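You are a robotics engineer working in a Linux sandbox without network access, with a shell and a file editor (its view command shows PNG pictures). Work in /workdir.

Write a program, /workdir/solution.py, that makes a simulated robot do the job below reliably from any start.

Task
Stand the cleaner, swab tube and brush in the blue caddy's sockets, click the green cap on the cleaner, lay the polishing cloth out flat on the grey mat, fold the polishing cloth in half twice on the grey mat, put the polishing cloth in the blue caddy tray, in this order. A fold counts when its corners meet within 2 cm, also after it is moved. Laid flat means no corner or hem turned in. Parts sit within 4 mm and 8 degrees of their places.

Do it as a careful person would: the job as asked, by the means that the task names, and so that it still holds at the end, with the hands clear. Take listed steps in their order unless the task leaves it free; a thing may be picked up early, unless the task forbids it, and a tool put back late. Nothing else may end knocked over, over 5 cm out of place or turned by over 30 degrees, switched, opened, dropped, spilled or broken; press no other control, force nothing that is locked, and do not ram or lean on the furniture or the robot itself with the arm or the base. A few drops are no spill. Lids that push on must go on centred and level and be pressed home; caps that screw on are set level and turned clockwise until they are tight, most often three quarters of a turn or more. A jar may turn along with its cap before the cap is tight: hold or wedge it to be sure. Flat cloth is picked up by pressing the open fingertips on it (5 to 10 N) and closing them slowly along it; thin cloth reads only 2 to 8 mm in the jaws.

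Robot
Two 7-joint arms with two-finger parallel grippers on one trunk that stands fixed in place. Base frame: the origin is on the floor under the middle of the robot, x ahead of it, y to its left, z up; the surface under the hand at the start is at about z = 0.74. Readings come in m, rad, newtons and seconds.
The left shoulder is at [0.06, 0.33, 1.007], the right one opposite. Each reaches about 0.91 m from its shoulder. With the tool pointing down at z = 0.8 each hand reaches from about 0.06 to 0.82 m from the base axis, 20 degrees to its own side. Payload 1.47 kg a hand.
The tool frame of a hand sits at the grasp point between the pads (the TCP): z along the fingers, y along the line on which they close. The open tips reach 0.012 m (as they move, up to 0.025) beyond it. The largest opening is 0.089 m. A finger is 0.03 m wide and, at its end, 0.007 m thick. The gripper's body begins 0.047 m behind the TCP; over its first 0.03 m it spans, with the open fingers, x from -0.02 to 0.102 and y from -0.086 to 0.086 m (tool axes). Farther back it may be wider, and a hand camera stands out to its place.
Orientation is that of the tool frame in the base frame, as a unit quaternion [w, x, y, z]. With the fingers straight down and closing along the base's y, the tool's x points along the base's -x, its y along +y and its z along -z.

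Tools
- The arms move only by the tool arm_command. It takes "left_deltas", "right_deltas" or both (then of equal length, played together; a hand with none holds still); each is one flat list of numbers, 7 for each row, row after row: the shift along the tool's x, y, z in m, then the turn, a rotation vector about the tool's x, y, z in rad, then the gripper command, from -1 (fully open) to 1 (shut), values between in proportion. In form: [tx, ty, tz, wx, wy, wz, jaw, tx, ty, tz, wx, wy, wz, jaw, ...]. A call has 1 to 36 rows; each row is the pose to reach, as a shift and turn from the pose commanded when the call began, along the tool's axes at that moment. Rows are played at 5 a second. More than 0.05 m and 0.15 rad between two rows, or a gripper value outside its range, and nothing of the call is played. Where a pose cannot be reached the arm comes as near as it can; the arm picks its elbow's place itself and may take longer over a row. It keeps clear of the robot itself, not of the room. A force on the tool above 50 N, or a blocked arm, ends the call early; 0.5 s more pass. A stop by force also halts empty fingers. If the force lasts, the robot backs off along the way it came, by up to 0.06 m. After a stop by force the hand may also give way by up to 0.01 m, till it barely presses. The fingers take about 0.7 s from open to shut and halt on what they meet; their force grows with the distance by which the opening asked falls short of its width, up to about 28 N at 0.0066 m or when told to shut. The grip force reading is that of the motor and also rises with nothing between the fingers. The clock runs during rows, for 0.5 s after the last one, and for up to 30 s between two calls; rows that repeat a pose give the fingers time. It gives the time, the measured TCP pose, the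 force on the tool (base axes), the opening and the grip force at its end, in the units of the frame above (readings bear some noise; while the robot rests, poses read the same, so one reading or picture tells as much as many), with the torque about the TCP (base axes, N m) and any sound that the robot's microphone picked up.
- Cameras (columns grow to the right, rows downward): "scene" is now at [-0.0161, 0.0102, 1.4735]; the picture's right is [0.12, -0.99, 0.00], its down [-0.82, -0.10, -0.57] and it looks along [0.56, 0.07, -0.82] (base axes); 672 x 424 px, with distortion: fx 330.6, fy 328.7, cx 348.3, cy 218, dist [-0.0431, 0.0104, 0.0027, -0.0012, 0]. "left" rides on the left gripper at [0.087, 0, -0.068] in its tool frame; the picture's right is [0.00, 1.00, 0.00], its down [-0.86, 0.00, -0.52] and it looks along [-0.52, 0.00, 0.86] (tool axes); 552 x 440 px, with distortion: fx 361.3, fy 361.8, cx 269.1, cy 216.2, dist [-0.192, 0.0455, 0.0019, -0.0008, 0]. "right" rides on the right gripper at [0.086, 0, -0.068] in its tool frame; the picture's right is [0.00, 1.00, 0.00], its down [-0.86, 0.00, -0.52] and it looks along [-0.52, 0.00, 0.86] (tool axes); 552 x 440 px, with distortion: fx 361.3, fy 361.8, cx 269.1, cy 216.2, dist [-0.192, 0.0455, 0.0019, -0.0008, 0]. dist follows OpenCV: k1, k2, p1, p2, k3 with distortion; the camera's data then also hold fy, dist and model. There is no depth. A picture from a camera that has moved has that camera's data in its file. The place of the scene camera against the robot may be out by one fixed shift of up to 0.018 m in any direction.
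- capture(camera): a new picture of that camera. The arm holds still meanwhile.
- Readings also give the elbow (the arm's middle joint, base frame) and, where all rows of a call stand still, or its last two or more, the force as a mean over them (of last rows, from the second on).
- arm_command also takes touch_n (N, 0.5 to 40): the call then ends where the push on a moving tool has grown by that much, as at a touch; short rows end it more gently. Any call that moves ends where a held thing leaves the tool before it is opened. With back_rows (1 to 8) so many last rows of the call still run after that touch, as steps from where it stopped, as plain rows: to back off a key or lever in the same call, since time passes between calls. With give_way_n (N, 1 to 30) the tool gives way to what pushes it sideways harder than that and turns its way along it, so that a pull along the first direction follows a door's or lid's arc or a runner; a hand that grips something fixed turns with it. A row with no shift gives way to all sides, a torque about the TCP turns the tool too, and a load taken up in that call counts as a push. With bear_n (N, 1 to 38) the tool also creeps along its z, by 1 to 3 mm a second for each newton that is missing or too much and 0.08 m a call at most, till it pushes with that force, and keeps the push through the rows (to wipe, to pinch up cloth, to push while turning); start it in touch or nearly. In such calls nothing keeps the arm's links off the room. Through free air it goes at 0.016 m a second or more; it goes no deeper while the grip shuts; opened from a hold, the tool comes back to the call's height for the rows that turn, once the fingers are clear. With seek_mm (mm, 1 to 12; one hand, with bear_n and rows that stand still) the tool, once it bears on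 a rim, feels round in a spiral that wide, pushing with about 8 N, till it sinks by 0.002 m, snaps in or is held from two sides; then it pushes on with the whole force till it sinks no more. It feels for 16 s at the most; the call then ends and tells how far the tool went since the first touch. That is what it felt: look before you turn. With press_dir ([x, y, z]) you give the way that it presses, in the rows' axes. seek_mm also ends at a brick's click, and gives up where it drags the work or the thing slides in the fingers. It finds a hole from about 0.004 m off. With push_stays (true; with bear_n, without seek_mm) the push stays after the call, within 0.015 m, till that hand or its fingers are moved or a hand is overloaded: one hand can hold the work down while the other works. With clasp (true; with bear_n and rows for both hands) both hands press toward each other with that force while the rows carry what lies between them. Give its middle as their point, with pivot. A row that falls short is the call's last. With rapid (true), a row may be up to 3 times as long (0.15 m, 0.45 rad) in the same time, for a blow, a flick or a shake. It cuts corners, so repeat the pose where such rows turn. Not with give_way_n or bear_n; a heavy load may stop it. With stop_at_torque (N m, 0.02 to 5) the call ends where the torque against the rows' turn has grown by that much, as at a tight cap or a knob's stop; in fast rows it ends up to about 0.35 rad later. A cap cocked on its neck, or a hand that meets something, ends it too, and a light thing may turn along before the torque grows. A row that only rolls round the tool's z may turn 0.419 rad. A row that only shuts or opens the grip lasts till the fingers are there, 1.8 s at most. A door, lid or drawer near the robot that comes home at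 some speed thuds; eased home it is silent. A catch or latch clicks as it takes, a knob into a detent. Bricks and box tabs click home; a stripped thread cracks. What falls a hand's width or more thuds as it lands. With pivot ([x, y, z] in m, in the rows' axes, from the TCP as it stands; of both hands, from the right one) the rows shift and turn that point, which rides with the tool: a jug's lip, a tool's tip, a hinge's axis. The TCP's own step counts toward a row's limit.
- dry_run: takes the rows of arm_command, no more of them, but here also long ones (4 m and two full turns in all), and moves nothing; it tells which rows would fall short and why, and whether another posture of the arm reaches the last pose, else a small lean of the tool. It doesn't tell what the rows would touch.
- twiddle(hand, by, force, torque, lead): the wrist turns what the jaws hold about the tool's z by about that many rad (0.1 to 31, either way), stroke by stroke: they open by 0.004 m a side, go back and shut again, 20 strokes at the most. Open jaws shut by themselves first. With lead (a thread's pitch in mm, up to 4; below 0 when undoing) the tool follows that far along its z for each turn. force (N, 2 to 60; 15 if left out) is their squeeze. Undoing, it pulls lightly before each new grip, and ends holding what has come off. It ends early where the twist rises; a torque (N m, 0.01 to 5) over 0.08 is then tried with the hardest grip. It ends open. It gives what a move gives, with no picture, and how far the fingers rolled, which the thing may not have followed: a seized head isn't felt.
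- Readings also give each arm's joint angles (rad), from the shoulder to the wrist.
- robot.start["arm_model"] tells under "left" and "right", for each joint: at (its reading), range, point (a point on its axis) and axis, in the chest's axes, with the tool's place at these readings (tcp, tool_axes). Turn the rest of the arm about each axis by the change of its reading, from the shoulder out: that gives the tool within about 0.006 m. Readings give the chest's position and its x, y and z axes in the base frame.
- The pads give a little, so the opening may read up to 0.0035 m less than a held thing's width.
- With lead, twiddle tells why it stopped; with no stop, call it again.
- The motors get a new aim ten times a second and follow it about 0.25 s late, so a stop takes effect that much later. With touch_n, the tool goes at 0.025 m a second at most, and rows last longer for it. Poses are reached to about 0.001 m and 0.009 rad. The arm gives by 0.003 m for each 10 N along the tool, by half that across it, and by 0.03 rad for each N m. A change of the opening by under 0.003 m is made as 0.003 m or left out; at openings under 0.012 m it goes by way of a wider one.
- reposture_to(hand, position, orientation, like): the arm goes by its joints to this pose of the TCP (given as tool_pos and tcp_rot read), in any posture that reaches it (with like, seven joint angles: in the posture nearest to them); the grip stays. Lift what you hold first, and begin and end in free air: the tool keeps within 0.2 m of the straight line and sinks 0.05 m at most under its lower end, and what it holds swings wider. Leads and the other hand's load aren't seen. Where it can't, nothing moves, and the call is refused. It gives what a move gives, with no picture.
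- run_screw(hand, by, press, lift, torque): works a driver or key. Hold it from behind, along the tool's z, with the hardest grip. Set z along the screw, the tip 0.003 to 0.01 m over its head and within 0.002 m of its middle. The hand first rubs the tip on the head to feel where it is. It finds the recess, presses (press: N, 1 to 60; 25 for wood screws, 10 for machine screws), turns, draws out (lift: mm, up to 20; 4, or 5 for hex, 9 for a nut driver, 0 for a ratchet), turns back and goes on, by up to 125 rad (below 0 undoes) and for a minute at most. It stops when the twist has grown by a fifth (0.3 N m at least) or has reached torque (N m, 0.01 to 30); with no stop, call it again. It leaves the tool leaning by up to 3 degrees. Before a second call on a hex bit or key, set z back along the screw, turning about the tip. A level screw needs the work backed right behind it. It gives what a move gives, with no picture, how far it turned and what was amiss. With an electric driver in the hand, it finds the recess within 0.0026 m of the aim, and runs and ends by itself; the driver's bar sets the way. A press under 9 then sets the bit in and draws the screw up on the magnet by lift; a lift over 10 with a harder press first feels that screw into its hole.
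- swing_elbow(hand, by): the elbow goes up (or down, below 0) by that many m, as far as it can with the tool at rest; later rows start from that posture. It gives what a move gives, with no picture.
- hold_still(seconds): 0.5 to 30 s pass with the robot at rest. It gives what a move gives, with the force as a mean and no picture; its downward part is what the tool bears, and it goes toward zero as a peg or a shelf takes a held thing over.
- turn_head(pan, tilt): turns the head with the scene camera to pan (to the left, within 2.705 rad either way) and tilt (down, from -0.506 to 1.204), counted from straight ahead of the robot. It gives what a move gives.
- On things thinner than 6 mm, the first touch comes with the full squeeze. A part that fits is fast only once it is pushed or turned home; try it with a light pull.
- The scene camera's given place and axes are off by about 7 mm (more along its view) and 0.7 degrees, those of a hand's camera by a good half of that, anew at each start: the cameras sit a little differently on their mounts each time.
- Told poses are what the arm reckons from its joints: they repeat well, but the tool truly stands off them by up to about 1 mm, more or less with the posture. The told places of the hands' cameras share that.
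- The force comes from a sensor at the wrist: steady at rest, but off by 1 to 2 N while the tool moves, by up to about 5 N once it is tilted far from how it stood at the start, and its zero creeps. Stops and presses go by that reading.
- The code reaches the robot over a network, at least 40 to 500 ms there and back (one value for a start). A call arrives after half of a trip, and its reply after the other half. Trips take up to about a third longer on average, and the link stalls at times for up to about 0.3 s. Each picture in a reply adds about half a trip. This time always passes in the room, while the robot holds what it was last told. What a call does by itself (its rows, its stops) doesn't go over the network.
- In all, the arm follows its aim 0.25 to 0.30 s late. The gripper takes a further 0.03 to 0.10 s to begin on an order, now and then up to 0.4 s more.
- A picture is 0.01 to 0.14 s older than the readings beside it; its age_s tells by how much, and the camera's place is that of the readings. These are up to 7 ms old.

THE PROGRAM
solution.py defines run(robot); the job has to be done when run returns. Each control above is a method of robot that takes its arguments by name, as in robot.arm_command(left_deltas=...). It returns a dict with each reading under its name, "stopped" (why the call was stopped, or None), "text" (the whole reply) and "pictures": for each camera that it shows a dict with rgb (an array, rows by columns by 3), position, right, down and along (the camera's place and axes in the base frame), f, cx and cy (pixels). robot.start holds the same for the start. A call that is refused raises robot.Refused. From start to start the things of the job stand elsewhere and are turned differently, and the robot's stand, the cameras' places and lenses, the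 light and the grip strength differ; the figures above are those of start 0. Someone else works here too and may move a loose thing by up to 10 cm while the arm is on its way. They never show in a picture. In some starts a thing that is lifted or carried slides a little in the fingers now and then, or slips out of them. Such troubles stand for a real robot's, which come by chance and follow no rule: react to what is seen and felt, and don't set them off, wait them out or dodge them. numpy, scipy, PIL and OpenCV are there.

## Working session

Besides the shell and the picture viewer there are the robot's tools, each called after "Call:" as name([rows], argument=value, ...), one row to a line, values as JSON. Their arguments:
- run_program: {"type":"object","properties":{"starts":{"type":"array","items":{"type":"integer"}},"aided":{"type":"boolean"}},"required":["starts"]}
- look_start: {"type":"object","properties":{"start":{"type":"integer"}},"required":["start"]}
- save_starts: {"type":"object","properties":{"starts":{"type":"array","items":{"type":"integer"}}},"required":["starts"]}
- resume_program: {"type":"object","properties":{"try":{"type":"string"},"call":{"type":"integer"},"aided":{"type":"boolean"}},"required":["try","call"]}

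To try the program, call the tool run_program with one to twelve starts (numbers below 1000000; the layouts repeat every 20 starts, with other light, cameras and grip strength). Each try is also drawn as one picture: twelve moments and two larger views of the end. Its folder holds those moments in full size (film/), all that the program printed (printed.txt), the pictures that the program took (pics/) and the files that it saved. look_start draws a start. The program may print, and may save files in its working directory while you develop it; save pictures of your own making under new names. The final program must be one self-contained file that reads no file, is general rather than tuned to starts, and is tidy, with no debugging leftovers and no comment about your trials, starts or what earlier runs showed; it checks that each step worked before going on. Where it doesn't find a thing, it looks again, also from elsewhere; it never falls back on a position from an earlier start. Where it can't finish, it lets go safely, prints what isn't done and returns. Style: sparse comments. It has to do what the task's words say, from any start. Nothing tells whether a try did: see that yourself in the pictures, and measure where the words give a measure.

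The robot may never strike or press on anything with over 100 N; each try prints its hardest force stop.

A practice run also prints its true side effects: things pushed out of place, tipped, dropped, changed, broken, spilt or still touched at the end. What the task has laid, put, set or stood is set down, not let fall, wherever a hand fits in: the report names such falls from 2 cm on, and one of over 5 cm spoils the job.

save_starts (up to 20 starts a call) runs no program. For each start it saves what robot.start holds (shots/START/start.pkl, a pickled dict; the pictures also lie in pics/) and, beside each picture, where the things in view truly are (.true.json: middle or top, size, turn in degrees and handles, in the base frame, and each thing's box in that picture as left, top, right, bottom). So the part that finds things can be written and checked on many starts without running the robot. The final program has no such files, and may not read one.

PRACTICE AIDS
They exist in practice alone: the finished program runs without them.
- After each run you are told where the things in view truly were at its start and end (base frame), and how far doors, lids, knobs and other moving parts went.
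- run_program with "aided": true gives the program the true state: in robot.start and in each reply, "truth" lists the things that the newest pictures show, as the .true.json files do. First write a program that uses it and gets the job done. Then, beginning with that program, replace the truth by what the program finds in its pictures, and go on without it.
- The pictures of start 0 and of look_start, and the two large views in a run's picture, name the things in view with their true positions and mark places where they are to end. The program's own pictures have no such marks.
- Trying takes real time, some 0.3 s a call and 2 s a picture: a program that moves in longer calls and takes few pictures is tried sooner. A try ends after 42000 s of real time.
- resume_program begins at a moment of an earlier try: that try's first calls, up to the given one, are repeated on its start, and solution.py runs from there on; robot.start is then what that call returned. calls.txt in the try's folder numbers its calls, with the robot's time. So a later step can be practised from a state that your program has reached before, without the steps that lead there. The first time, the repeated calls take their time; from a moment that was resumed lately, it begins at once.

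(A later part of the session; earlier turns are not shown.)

View /workdir/tmp/scene0.png

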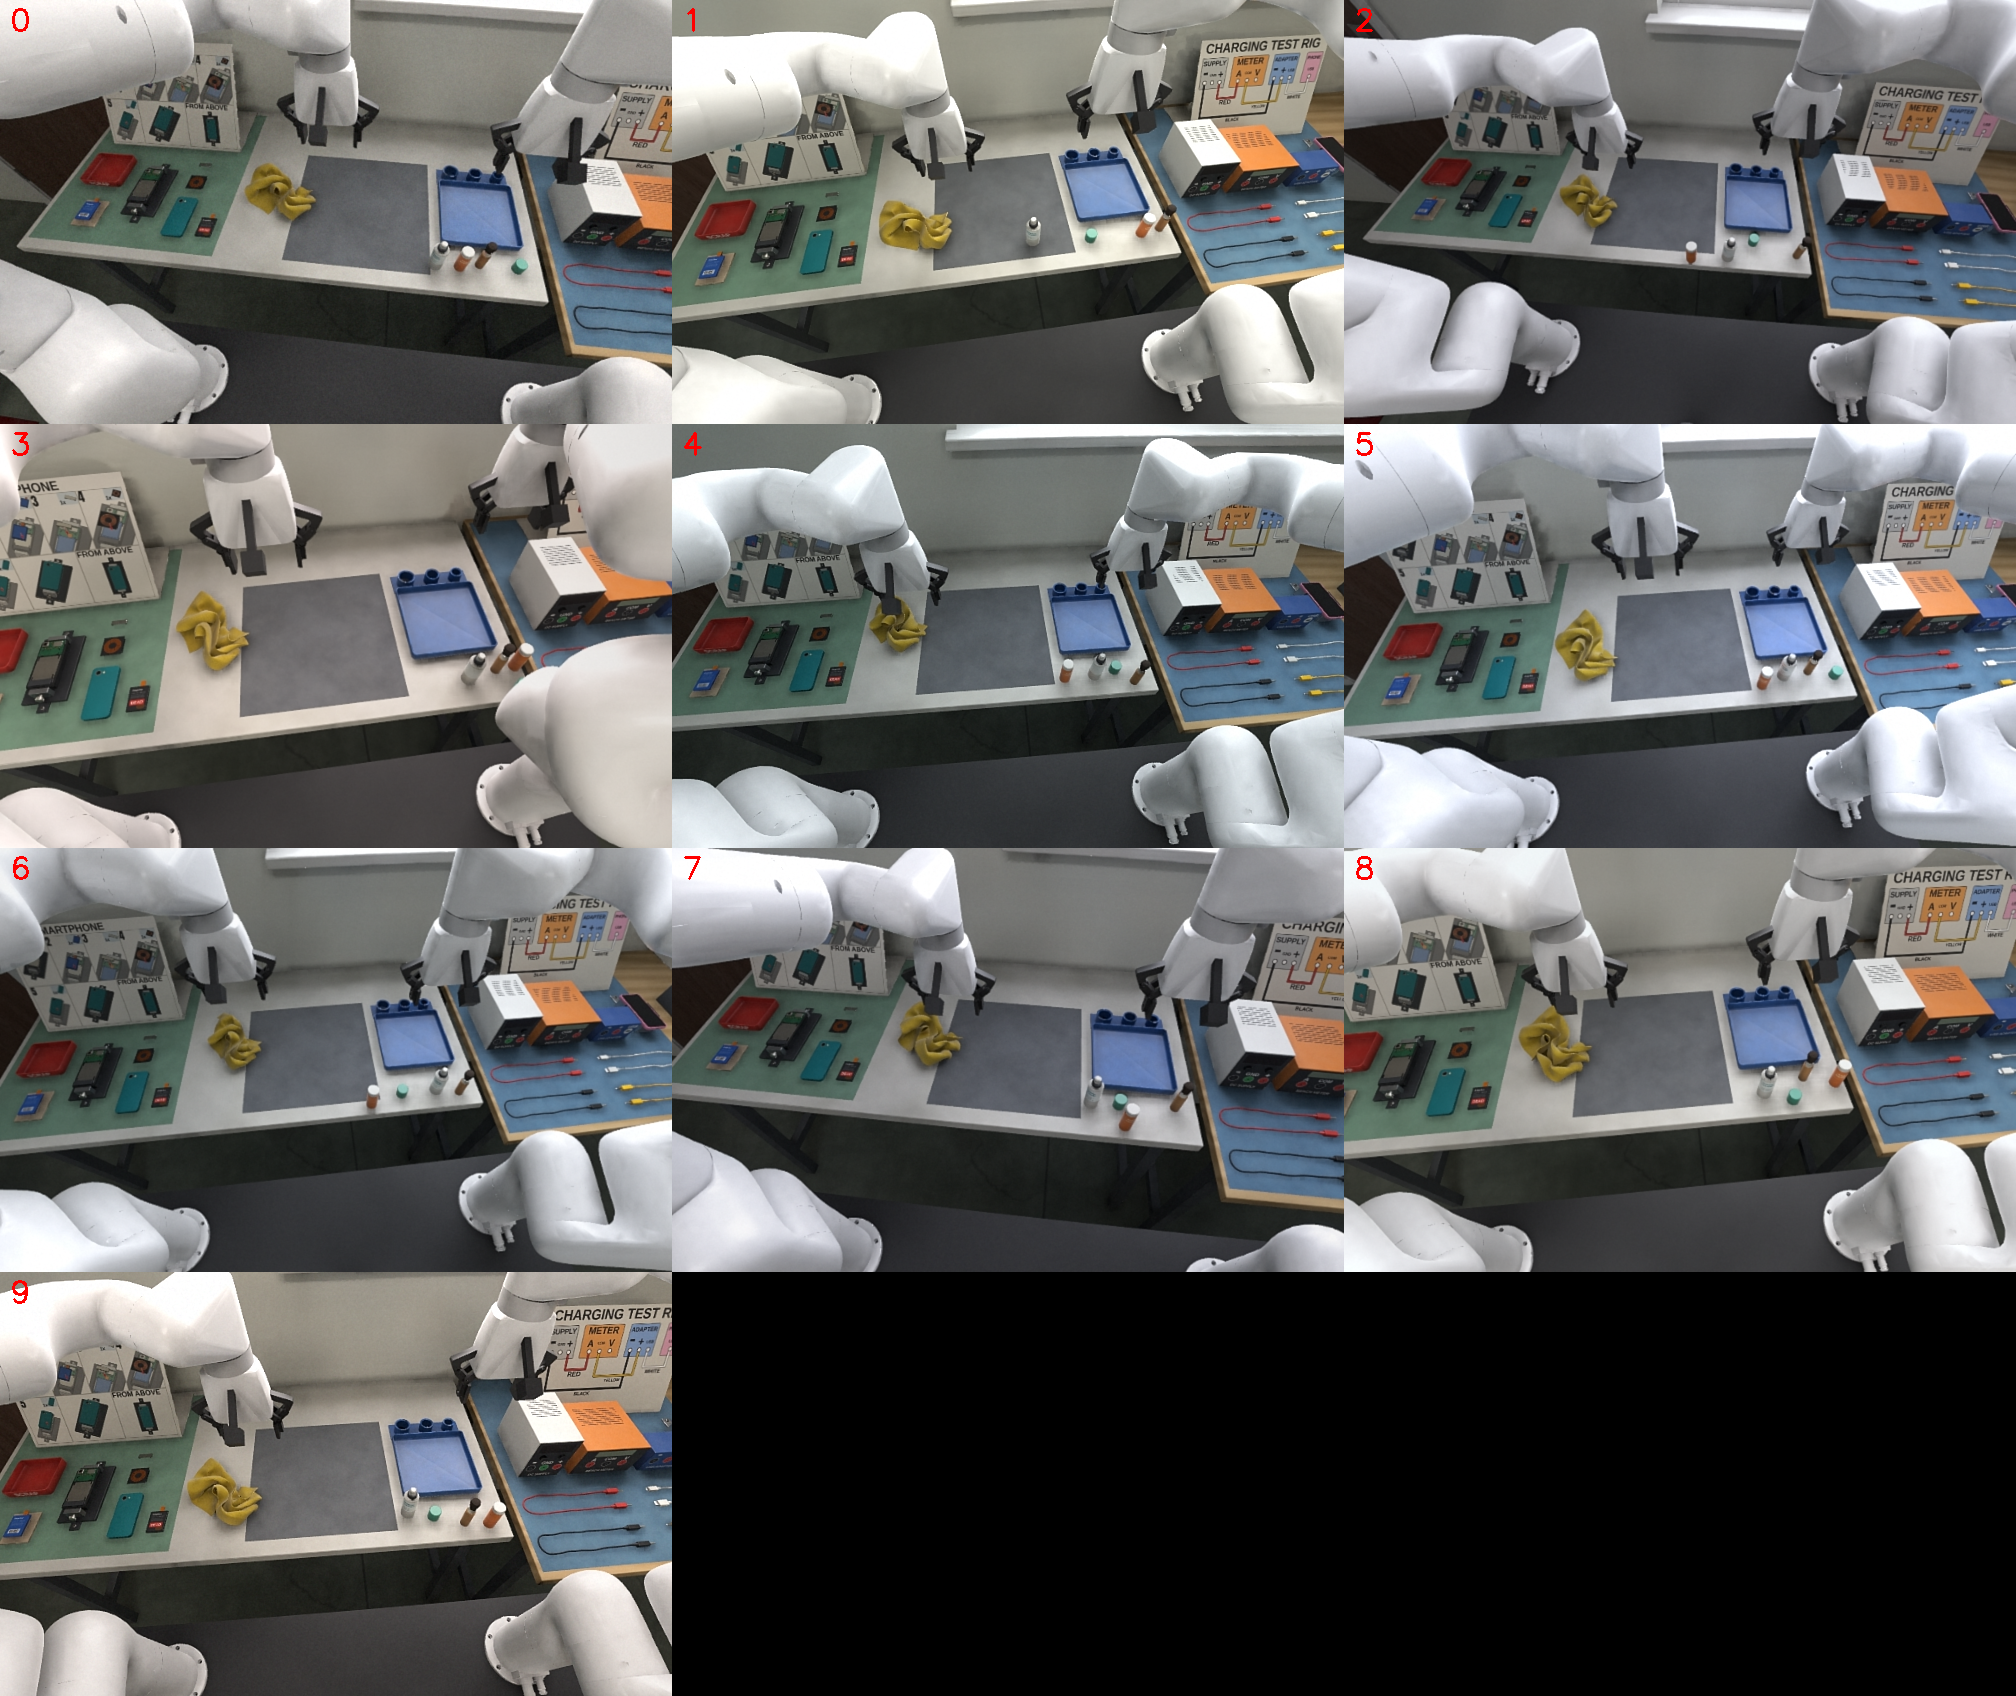

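View /workdir/tmp/scene1.png

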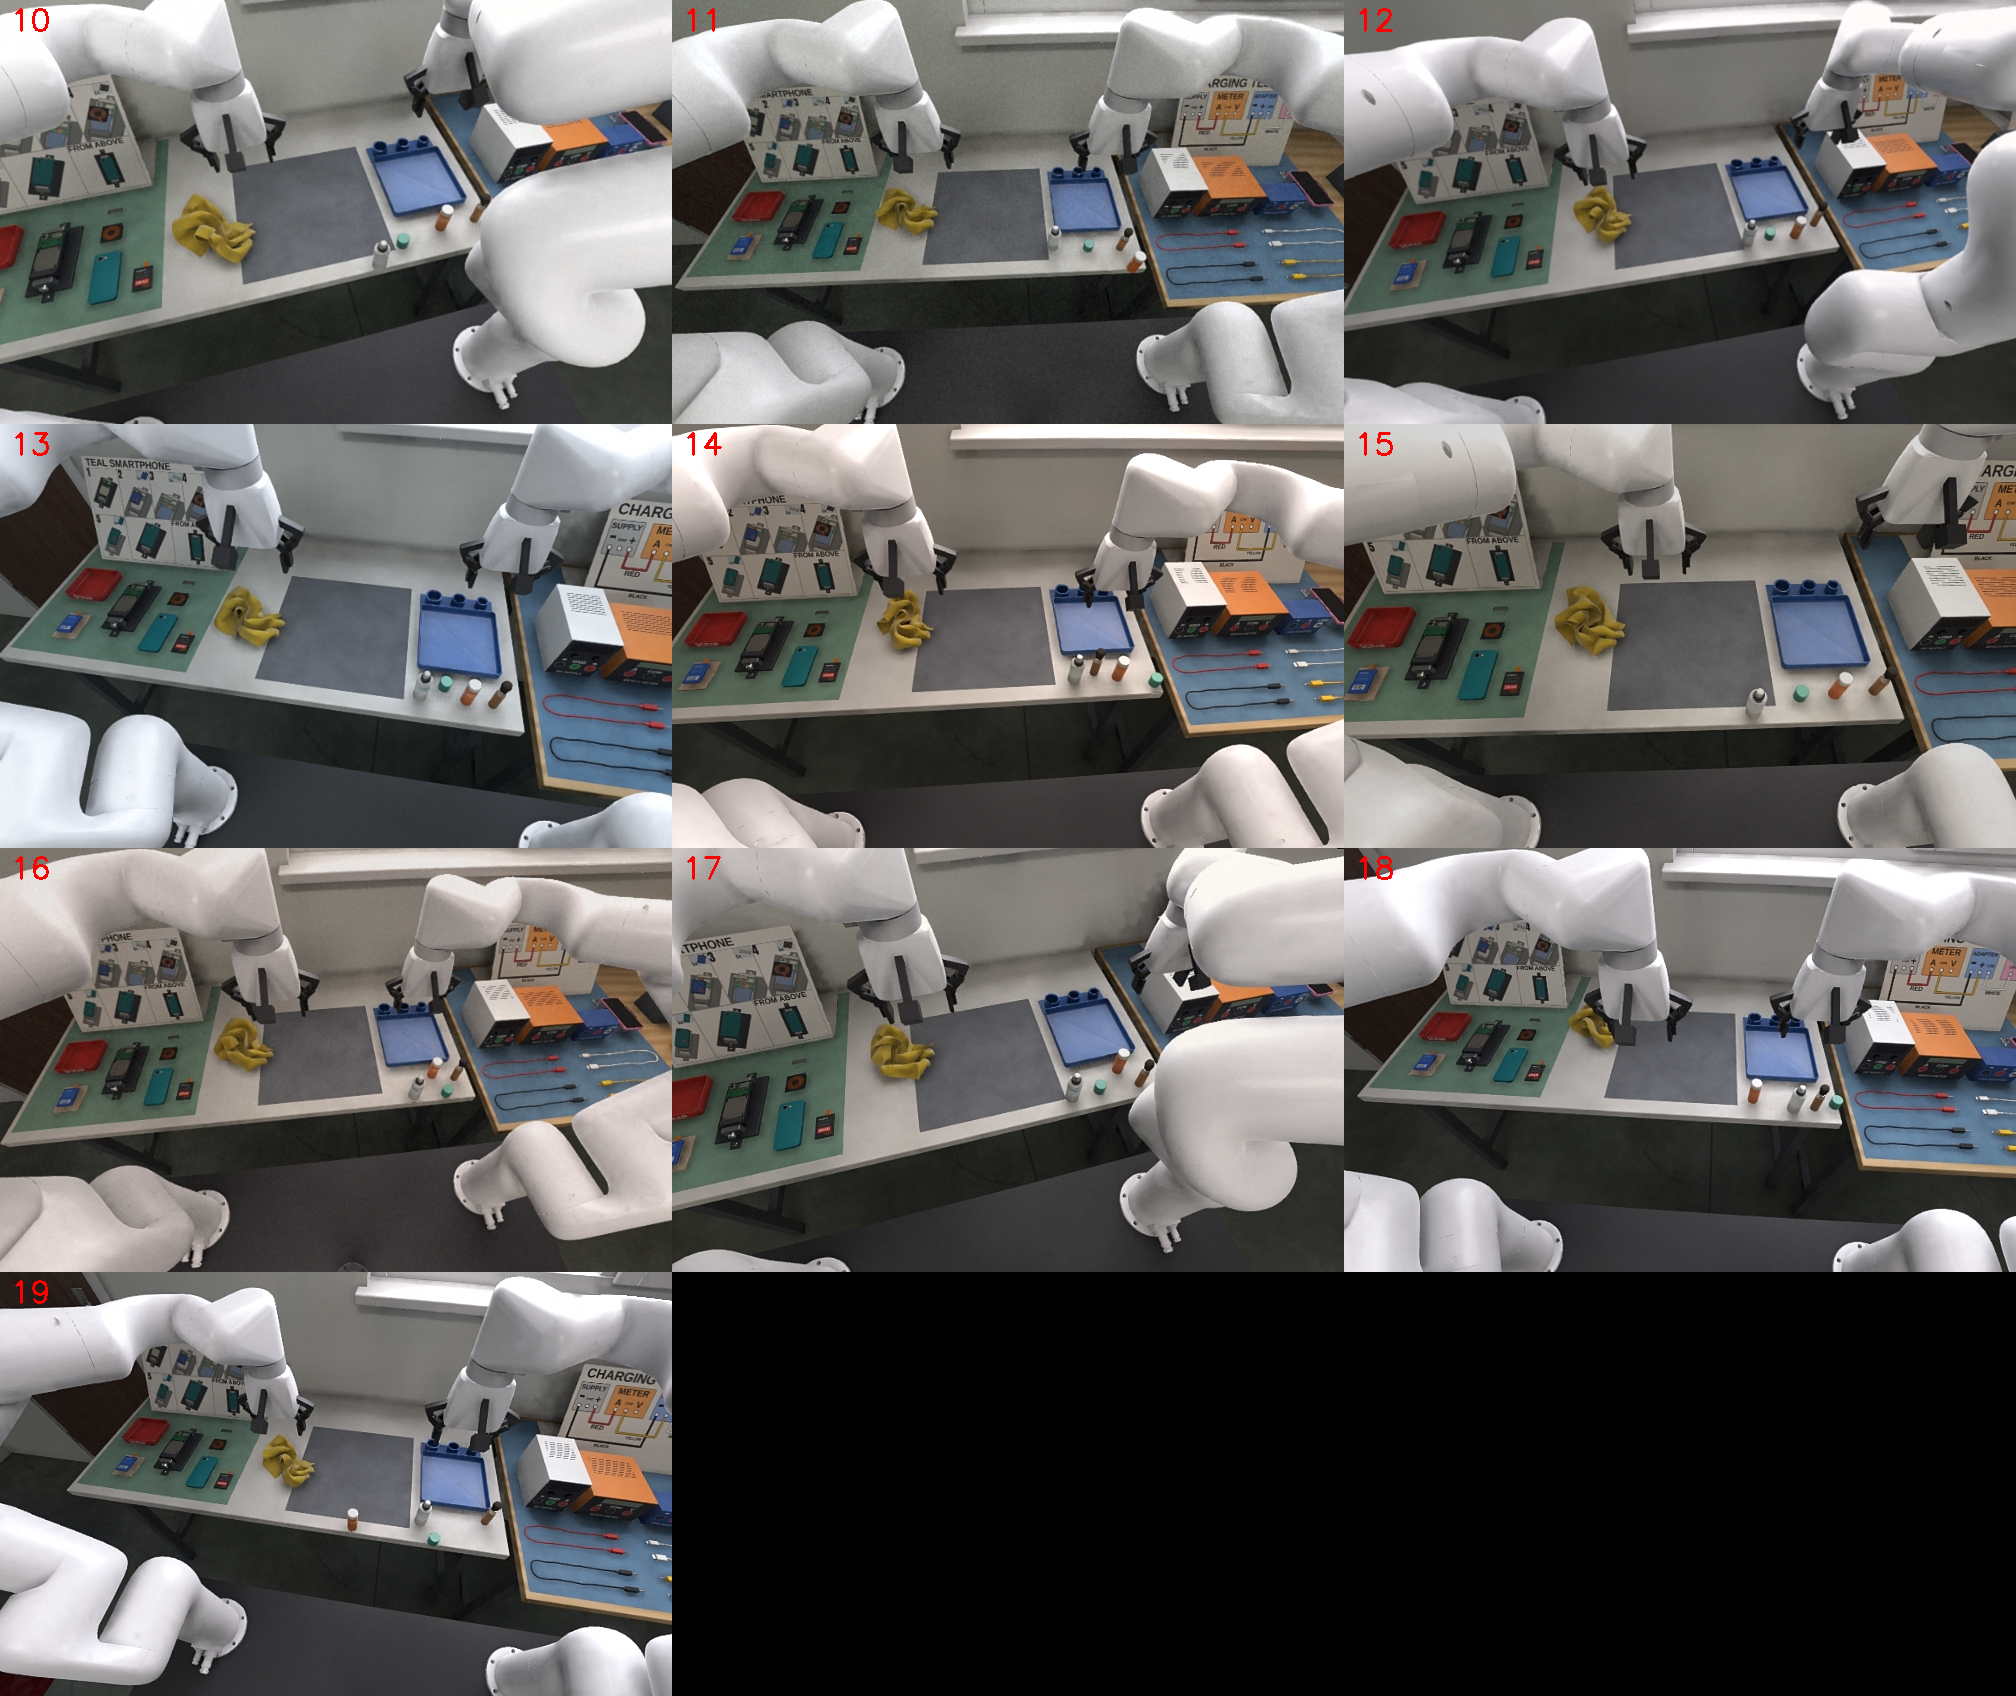

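```bash
cd /workdir; python3 -c "
import pickle, json, numpy as np
for i in range(20):
    s=pickle.load(open(f'shots/{i}/start.pkl','rb'))
    T={}
    for c in ['scene','right','left']:
        for t in json.load(open(f'shots/{i}/pics/000_{c}.true.json'))['things']: T[t['name']]=t
    print(i, s['left_tool_pos'], s['right_tool_pos'], s['head pan, tilt'], s['chest position'])
    for n,t in T.items():
        print('    ',n, t.get('centre',t.get('top')), t.get('size',''), t.get('yaw',''), t.get('lies_open',''), t.get('top_z','')) if n in ('screen cleaner','swab tube','dust brush','cleaner cap','polishing cloth','grey mat','cleaning caddy') or i<0 else None
    print('    others',[(n,t.get('centre')) for n,t in T.items() if n not in ('screen cleaner','swab tube','dust brush','cleaner cap','polishing cloth','grey mat','cleaning caddy','blue caddy tray')])
"
```

```text
0 [0.4514, 0.1017, 1.0481] [0.3965, -0.2376, 1.0688] [0.119, 0.967] [-0.0001, 0.0001, 1.0069]
     screen cleaner [0.37, -0.151, 0.791] [0.034, 0.034, 0.102] -142.0  
     swab tube [0.369, -0.209, 0.779] [0.028, 0.028, 0.078] -95.0  
     dust brush [0.379, -0.258, 0.79] [0.023, 0.023, 0.1] -109.0  
     cleaner cap [0.378, -0.349, 0.754] [0.029, 0.029, 0.029] -97.0  
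     polishing cloth [0.536, 0.263, 0.756]   0.27 0.797
     grey mat [0.52, 0.04, 0.74] [0.36, 0.36] -90.0  
     cleaning caddy [0.553, -0.265, 0.756] [0.2, 0.256, 0.032] -90.0  
    others [('bench supply', [0.546, -0.53, 0.81])]
1 [0.4545, 0.0883, 0.9826] [0.4072, -0.2196, 1.0862] [-0.15, 0.967] [-0.0, -0.0, 1.007]
     screen cleaner [0.389, -0.086, 0.791] [0.034, 0.034, 0.102] -120.0  
     swab tube [0.371, -0.373, 0.779] [0.028, 0.028, 0.078] -76.0  
     dust brush [0.379, -0.426, 0.79] [0.023, 0.023, 0.1] -94.0  
     cleaner cap [0.375, -0.236, 0.754] [0.029, 0.029, 0.029] -48.0  
     polishing cloth [0.466, 0.209, 0.756]   0.27 0.798
     grey mat [0.52, -0.01, 0.74] [0.36, 0.36] -90.0  
     cleaning caddy [0.553, -0.315, 0.756] [0.2, 0.256, 0.032] -90.0  
    others [('dead battery', [0.416, 0.388, 0.742]), ('smartphone cover', [0.435, 0.47, 0.744])]
2 [0.4513, 0.2288, 0.9771] [0.4323, -0.1643, 1.0657] [0.093, 0.986] [-0.0001, 0.0001, 1.0071]
     screen cleaner [0.334, -0.077, 0.791] [0.034, 0.034, 0.102] -174.0  
     swab tube [0.319, 0.025, 0.779] [0.028, 0.028, 0.078] 59.0  
     dust brush [0.353, -0.272, 0.79] [0.023, 0.023, 0.1] -119.0  
     cleaner cap [0.386, -0.149, 0.754] [0.029, 0.029, 0.029] 160.0  
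     polishing cloth [0.481, 0.357, 0.756]   0.25 0.792
     grey mat [0.52, 0.14, 0.74] [0.36, 0.36] -90.0  
     cleaning caddy [0.553, -0.165, 0.756] [0.2, 0.256, 0.032] -90.0  
    others [('bench supply', [0.546, -0.43, 0.81]), ('dead battery', [0.416, 0.538, 0.742]), ('red test lead', [0.38, -0.466, 0.743])]
3 [0.3882, 0.0511, 1.0822] [0.4395, -0.3452, 1.0702] [-0.129, 1.007] [-0.0, -0.0, 1.0072]
     screen cleaner [0.314, -0.329, 0.791] [0.034, 0.034, 0.102] 24.0  
     swab tube [0.331, -0.442, 0.779] [0.028, 0.028, 0.078] 94.0  
     dust brush [0.327, -0.396, 0.79] [0.023, 0.023, 0.1] -88.0  
     polishing cloth [0.501, 0.234, 0.756]   0.26 0.79
     grey mat [0.47, -0.01, 0.74] [0.36, 0.36] -90.0  
     cleaning caddy [0.503, -0.315, 0.756] [0.2, 0.256, 0.032] -90.0  
    others [('bench supply', [0.496, -0.58, 0.81]), ('red test lead', [0.33, -0.616, 0.743])]
4 [0.4318, 0.1667, 1.0] [0.4744, -0.2877, 0.9802] [-0.087, 0.976] [-0.0002, -0.0, 1.0069]
     screen cleaner [0.359, -0.248, 0.791] [0.034, 0.034, 0.102] 18.0  
     swab tube [0.356, -0.167, 0.779] [0.028, 0.028, 0.078] -74.0  
     dust brush [0.331, -0.349, 0.79] [0.023, 0.023, 0.1] -80.0  
     cleaner cap [0.369, -0.304, 0.754] [0.029, 0.029, 0.029] 9.0  
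     polishing cloth [0.563, 0.293, 0.757]   0.25 0.794
     grey mat [0.52, 0.04, 0.74] [0.36, 0.36] -90.0  
     cleaning caddy [0.553, -0.265, 0.756] [0.2, 0.256, 0.032] -90.0  
    others [('bench supply', [0.546, -0.53, 0.81]), ('dead battery', [0.416, 0.438, 0.742]), ('red test lead', [0.38, -0.566, 0.743]), ('black test lead', [0.275, -0.566, 0.743]), ('smartphone cover', [0.435, 0.52, 0.744])]
5 [0.3903, 0.0319, 1.0855] [0.479, -0.2895, 1.0095] [-0.082, 0.991] [0.0, -0.0, 1.0069]
     screen cleaner [0.325, -0.28, 0.791] [0.034, 0.034, 0.102] -158.0  
     swab tube [0.302, -0.218, 0.779] [0.028, 0.028, 0.078] -124.0  
     dust brush [0.33, -0.348, 0.79] [0.023, 0.023, 0.1] -97.0  
     cleaner cap [0.314, -0.416, 0.754] [0.029, 0.029, 0.029] 96.0  
     polishing cloth [0.446, 0.241, 0.756]   0.29 0.792
     grey mat [0.47, -0.01, 0.74] [0.36, 0.36] -90.0  
     cleaning caddy [0.503, -0.315, 0.756] [0.2, 0.256, 0.032] -90.0  
    others [('bench supply', [0.496, -0.58, 0.81]), ('red test lead', [0.33, -0.616, 0.743])]
6 [0.4376, 0.1492, 1.0565] [0.3975, -0.237, 1.0499] [-0.11, 0.988] [-0.0, -0.0001, 1.007]
     screen cleaner [0.353, -0.292, 0.791] [0.034, 0.034, 0.102] -147.0  
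     swab tube [0.329, -0.114, 0.779] [0.028, 0.028, 0.078] 2.0  
     dust brush [0.339, -0.352, 0.79] [0.023, 0.023, 0.1] -95.0  
     cleaner cap [0.351, -0.198, 0.754] [0.029, 0.029, 0.029] 52.0  
     polishing cloth [0.564, 0.255, 0.757]   0.24 0.803
     grey mat [0.52, 0.04, 0.74] [0.36, 0.36] -90.0  
     cleaning caddy [0.553, -0.265, 0.756] [0.2, 0.256, 0.032] -90.0  
    others [('bench supply', [0.546, -0.53, 0.81]), ('dead battery', [0.416, 0.438, 0.742])]
7 [0.483, 0.1905, 0.9788] [0.4173, -0.1999, 1.0689] [0.105, 0.934] [-0.0002, -0.0001, 1.0069]
     screen cleaner [0.435, -0.113, 0.791] [0.034, 0.034, 0.102] -132.0  
     swab tube [0.382, -0.188, 0.779] [0.028, 0.028, 0.078] -85.0  
     dust brush [0.441, -0.308, 0.79] [0.023, 0.023, 0.1] -93.0  
     cleaner cap [0.435, -0.177, 0.754] [0.029, 0.029, 0.029] -52.0  
     polishing cloth [0.584, 0.313, 0.757]   0.26 0.795
     grey mat [0.57, 0.09, 0.74] [0.36, 0.36] -90.0  
     cleaning caddy [0.603, -0.215, 0.756] [0.2, 0.256, 0.032] -90.0  
    others [('dead battery', [0.466, 0.488, 0.742]), ('bench supply', [0.596, -0.48, 0.81]), ('smartphone cover', [0.485, 0.57, 0.744])]
8 [0.4424, 0.1362, 0.9972] [0.4069, -0.221, 1.0611] [-0.103, 0.979] [0.0001, 0.0, 1.007]
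     screen cleaner [0.36, -0.214, 0.791] [0.034, 0.034, 0.102] -105.0  
     swab tube [0.37, -0.386, 0.779] [0.028, 0.028, 0.078] -115.0  
     dust brush [0.391, -0.314, 0.79] [0.023, 0.023, 0.1] -104.0  
     cleaner cap [0.335, -0.276, 0.754] [0.029, 0.029, 0.029] -22.0  
     polishing cloth [0.533, 0.274, 0.757]   0.28 0.805
     grey mat [0.52, 0.04, 0.74] [0.36, 0.36] -90.0  
     cleaning caddy [0.553, -0.265, 0.756] [0.2, 0.256, 0.032] -90.0  
    others [('dead battery', [0.416, 0.438, 0.742]), ('bench supply', [0.546, -0.53, 0.81])]
9 [0.438, 0.1488, 1.0019] [0.4289, -0.2785, 1.0733] [-0.082, 0.965] [0.0002, -0.0001, 1.0071]
     screen cleaner [0.386, -0.17, 0.791] [0.034, 0.034, 0.102] -119.0  
     swab tube [0.34, -0.36, 0.779] [0.028, 0.028, 0.078] 8.0  
     dust brush [0.347, -0.302, 0.79] [0.023, 0.023, 0.1] -75.0  
     cleaner cap [0.37, -0.23, 0.754] [0.029, 0.029, 0.029] 20.0  
     polishing cloth [0.462, 0.274, 0.757]   0.26 0.8
     grey mat [0.52, 0.04, 0.74] [0.36, 0.36] -90.0  
     cleaning caddy [0.553, -0.265, 0.756] [0.2, 0.256, 0.032] -90.0  
    others [('bench supply', [0.546, -0.53, 0.81]), ('dead battery', [0.416, 0.438, 0.742]), ('red test lead', [0.38, -0.566, 0.743])]
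10 [0.4608, 0.0466, 1.005] [0.4688, -0.3371, 1.046] [-0.25, 0.976] [-0.0, 0.0001, 1.0071]
     screen cleaner [0.313, -0.19, 0.791] [0.034, 0.034, 0.102] -40.0  
     swab tube [0.374, -0.369, 0.779] [0.028, 0.028, 0.078] -124.0  
     dust brush [0.374, -0.463, 0.79] [0.023, 0.023, 0.1] -110.0  
     cleaner cap [0.351, -0.26, 0.754] [0.029, 0.029, 0.029] -159.0  
     polishing cloth [0.486, 0.166, 0.757]   0.28 0.801
     grey mat [0.52, -0.06, 0.74] [0.36, 0.36] -90.0  
     cleaning caddy [0.553, -0.365, 0.756] [0.2, 0.256, 0.032] -90.0  
    others [('bench supply', [0.545, -0.63, 0.81]), ('dead battery', [0.417, 0.338, 0.742])]
11 [0.4254, 0.1822, 1.0574] [0.419, -0.1969, 1.0398] [-0.031, 0.979] [0.0001, 0.0001, 1.0069]
     screen cleaner [0.384, -0.105, 0.791] [0.034, 0.034, 0.102] 7.0  
     swab tube [0.303, -0.317, 0.779] [0.028, 0.028, 0.078] 147.0  
     dust brush [0.368, -0.298, 0.79] [0.023, 0.023, 0.1] -90.0  
     cleaner cap [0.373, -0.205, 0.754] [0.029, 0.029, 0.029] -6.0  
     polishing cloth [0.522, 0.344, 0.755]   0.28 0.789
     grey mat [0.52, 0.09, 0.74] [0.36, 0.36] -90.0  
     cleaning caddy [0.553, -0.215, 0.756] [0.2, 0.256, 0.032] -90.0  
    others [('bench supply', [0.546, -0.48, 0.81]), ('red test lead', [0.38, -0.516, 0.743]), ('dead battery', [0.416, 0.488, 0.742])]
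12 [0.4566, 0.0719, 1.0265] [0.5135, -0.4209, 1.0032] [-0.183, 0.92] [0.0, -0.0, 1.0068]
     screen cleaner [0.412, -0.252, 0.791] [0.034, 0.034, 0.102] -108.0  
     swab tube [0.41, -0.394, 0.779] [0.028, 0.028, 0.078] -85.0  
     dust brush [0.439, -0.466, 0.79] [0.023, 0.023, 0.1] -92.0  
     cleaner cap [0.419, -0.32, 0.754] [0.029, 0.029, 0.029] -71.0  
     polishing cloth [0.569, 0.145, 0.756]   0.28 0.794
     grey mat [0.57, -0.06, 0.74] [0.36, 0.36] -90.0  
     cleaning caddy [0.603, -0.365, 0.756] [0.2, 0.256, 0.032] -90.0  
    others [('bench supply', [0.596, -0.63, 0.81]), ('red test lead', [0.43, -0.666, 0.743]), ('dead battery', [0.466, 0.338, 0.742]), ('black test lead', [0.325, -0.666, 0.743]), ('bench meter', [0.6, -0.8, 0.79]), ('smartphone cover', [0.485, 0.42, 0.744])]
13 [0.3902, 0.2482, 1.079] [0.4678, -0.1722, 1.0163] [0.166, 0.962] [-0.0001, 0.0, 1.007]
     screen cleaner [0.357, -0.076, 0.791] [0.034, 0.034, 0.102] -83.0  
     swab tube [0.359, -0.183, 0.779] [0.028, 0.028, 0.078] -101.0  
     dust brush [0.357, -0.243, 0.79] [0.023, 0.023, 0.1] -53.0  
     cleaner cap [0.387, -0.132, 0.754] [0.029, 0.029, 0.029] -86.0  
     polishing cloth [0.511, 0.389, 0.757]   0.3 0.796
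     grey mat [0.52, 0.14, 0.74] [0.36, 0.36] -90.0  
     cleaning caddy [0.553, -0.165, 0.756] [0.2, 0.256, 0.032] -90.0  
    others [('bench supply', [0.546, -0.43, 0.81]), ('red test lead', [0.38, -0.466, 0.743]), ('dead battery', [0.416, 0.538, 0.742]), ('black test lead', [0.275, -0.466, 0.743])]
14 [0.439, 0.1457, 1.0472] [0.4513, -0.2407, 0.9818] [-0.068, 0.927] [0.0, 0.0001, 1.0071]
     screen cleaner [0.404, -0.188, 0.791] [0.034, 0.034, 0.102] 57.0  
     swab tube [0.403, -0.3, 0.779] [0.028, 0.028, 0.078] 142.0  
     dust brush [0.419, -0.243, 0.79] [0.023, 0.023, 0.1] -64.0  
     cleaner cap [0.38, -0.392, 0.754] [0.029, 0.029, 0.029] -8.0  
     polishing cloth [0.618, 0.264, 0.757]   0.25 0.79
     grey mat [0.57, 0.04, 0.74] [0.36, 0.36] -90.0  
     cleaning caddy [0.603, -0.265, 0.756] [0.2, 0.256, 0.032] -90.0  
    others [('bench supply', [0.596, -0.53, 0.81]), ('red test lead', [0.43, -0.566, 0.743]), ('black test lead', [0.325, -0.566, 0.743]), ('dead battery', [0.466, 0.438, 0.742])]
15 [0.4608, 0.0456, 0.9966] [0.4206, -0.3312, 1.086] [-0.035, 0.998] [-0.0, -0.0001, 1.0069]
     screen cleaner [0.279, -0.139, 0.791] [0.034, 0.034, 0.102] 65.0  
     swab tube [0.313, -0.321, 0.779] [0.028, 0.028, 0.078] 31.0  
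     dust brush [0.317, -0.41, 0.79] [0.023, 0.023, 0.1] -94.0  
     cleaner cap [0.31, -0.244, 0.754] [0.029, 0.029, 0.029] -110.0  
     polishing cloth [0.517, 0.23, 0.758]   0.26 0.794
     grey mat [0.47, -0.01, 0.74] [0.36, 0.36] -90.0  
     cleaning caddy [0.503, -0.315, 0.756] [0.2, 0.256, 0.032] -90.0  
    others [('bench supply', [0.496, -0.58, 0.81]), ('dead battery', [0.366, 0.388, 0.742])]
16 [0.3803, 0.0933, 1.0696] [0.4531, -0.2218, 0.9804] [-0.117, 0.991] [-0.0001, -0.0, 1.0071]
     screen cleaner [0.325, -0.229, 0.791] [0.034, 0.034, 0.102] -148.0  
     swab tube [0.385, -0.298, 0.779] [0.028, 0.028, 0.078] -95.0  
     dust brush [0.368, -0.363, 0.79] [0.023, 0.023, 0.1] -102.0  
     cleaner cap [0.32, -0.323, 0.754] [0.029, 0.029, 0.029] -164.0  
     polishing cloth [0.554, 0.275, 0.757]   0.32 0.797
     grey mat [0.52, 0.04, 0.74] [0.36, 0.36] -90.0  
     cleaning caddy [0.553, -0.265, 0.756] [0.2, 0.256, 0.032] -90.0  
    others [('bench supply', [0.546, -0.53, 0.81]), ('red test lead', [0.38, -0.566, 0.743])]
17 [0.3904, 0.0303, 1.086] [0.4268, -0.4402, 1.0045] [-0.265, 0.981] [-0.0001, -0.0, 1.0071]
     screen cleaner [0.342, -0.255, 0.791] [0.034, 0.034, 0.102] -141.0  
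     swab tube [0.389, -0.398, 0.779] [0.028, 0.028, 0.078] 104.0  
     dust brush [0.336, -0.435, 0.79] [0.023, 0.023, 0.1] -92.0  
     cleaner cap [0.344, -0.329, 0.754] [0.029, 0.029, 0.029] -74.0  
     polishing cloth [0.574, 0.15, 0.758]   0.26 0.798
     grey mat [0.52, -0.06, 0.74] [0.36, 0.36] -90.0  
     cleaning caddy [0.553, -0.365, 0.756] [0.2, 0.256, 0.032] -90.0  
    others [('bench supply', [0.546, -0.63, 0.81]), ('red test lead', [0.38, -0.666, 0.743]), ('black test lead', [0.275, -0.666, 0.743]), ('bench meter', [0.55, -0.8, 0.79])]
18 [0.3743, 0.1129, 1.0758] [0.4225, -0.19, 1.0504] [0.056, 0.901] [-0.0001, 0.0001, 1.0071]
     screen cleaner [0.438, -0.236, 0.791] [0.034, 0.034, 0.102] 112.0  
     swab tube [0.461, -0.131, 0.779] [0.028, 0.028, 0.078] 27.0  
     dust brush [0.444, -0.293, 0.79] [0.023, 0.023, 0.1] -79.0  
     cleaner cap [0.457, -0.349, 0.754] [0.029, 0.029, 0.029] -131.0  
     polishing cloth [0.703, 0.346, 0.756]   0.27 0.796
     grey mat [0.62, 0.09, 0.74] [0.36, 0.36] -90.0  
     cleaning caddy [0.653, -0.215, 0.756] [0.2, 0.256, 0.032] -90.0  
    others [('bench supply', [0.646, -0.48, 0.81]), ('black test lead', [0.375, -0.516, 0.743])]
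19 [0.4682, 0.2572, 0.9989] [0.4418, -0.1379, 1.0483] [0.154, 0.946] [-0.0, -0.0, 1.0071]
     screen cleaner [0.417, -0.118, 0.791] [0.034, 0.034, 0.102] 22.0  
     swab tube [0.368, 0.069, 0.779] [0.028, 0.028, 0.078] -60.0  
     dust brush [0.444, -0.301, 0.79] [0.023, 0.023, 0.1] -62.0  
     cleaner cap [0.359, -0.153, 0.754] [0.029, 0.029, 0.029] -97.0  
     polishing cloth [0.552, 0.302, 0.756]   0.25 0.795
     grey mat [0.57, 0.09, 0.74] [0.36, 0.36] -90.0  
     cleaning caddy [0.603, -0.215, 0.756] [0.2, 0.256, 0.032] -90.0  
    others [('dead battery', [0.466, 0.488, 0.742]), ('smartphone cover', [0.485, 0.57, 0.744]), ('coil plate', [0.605, 0.57, 0.743]), ('bench supply', [0.596, -0.48, 0.81])]
```

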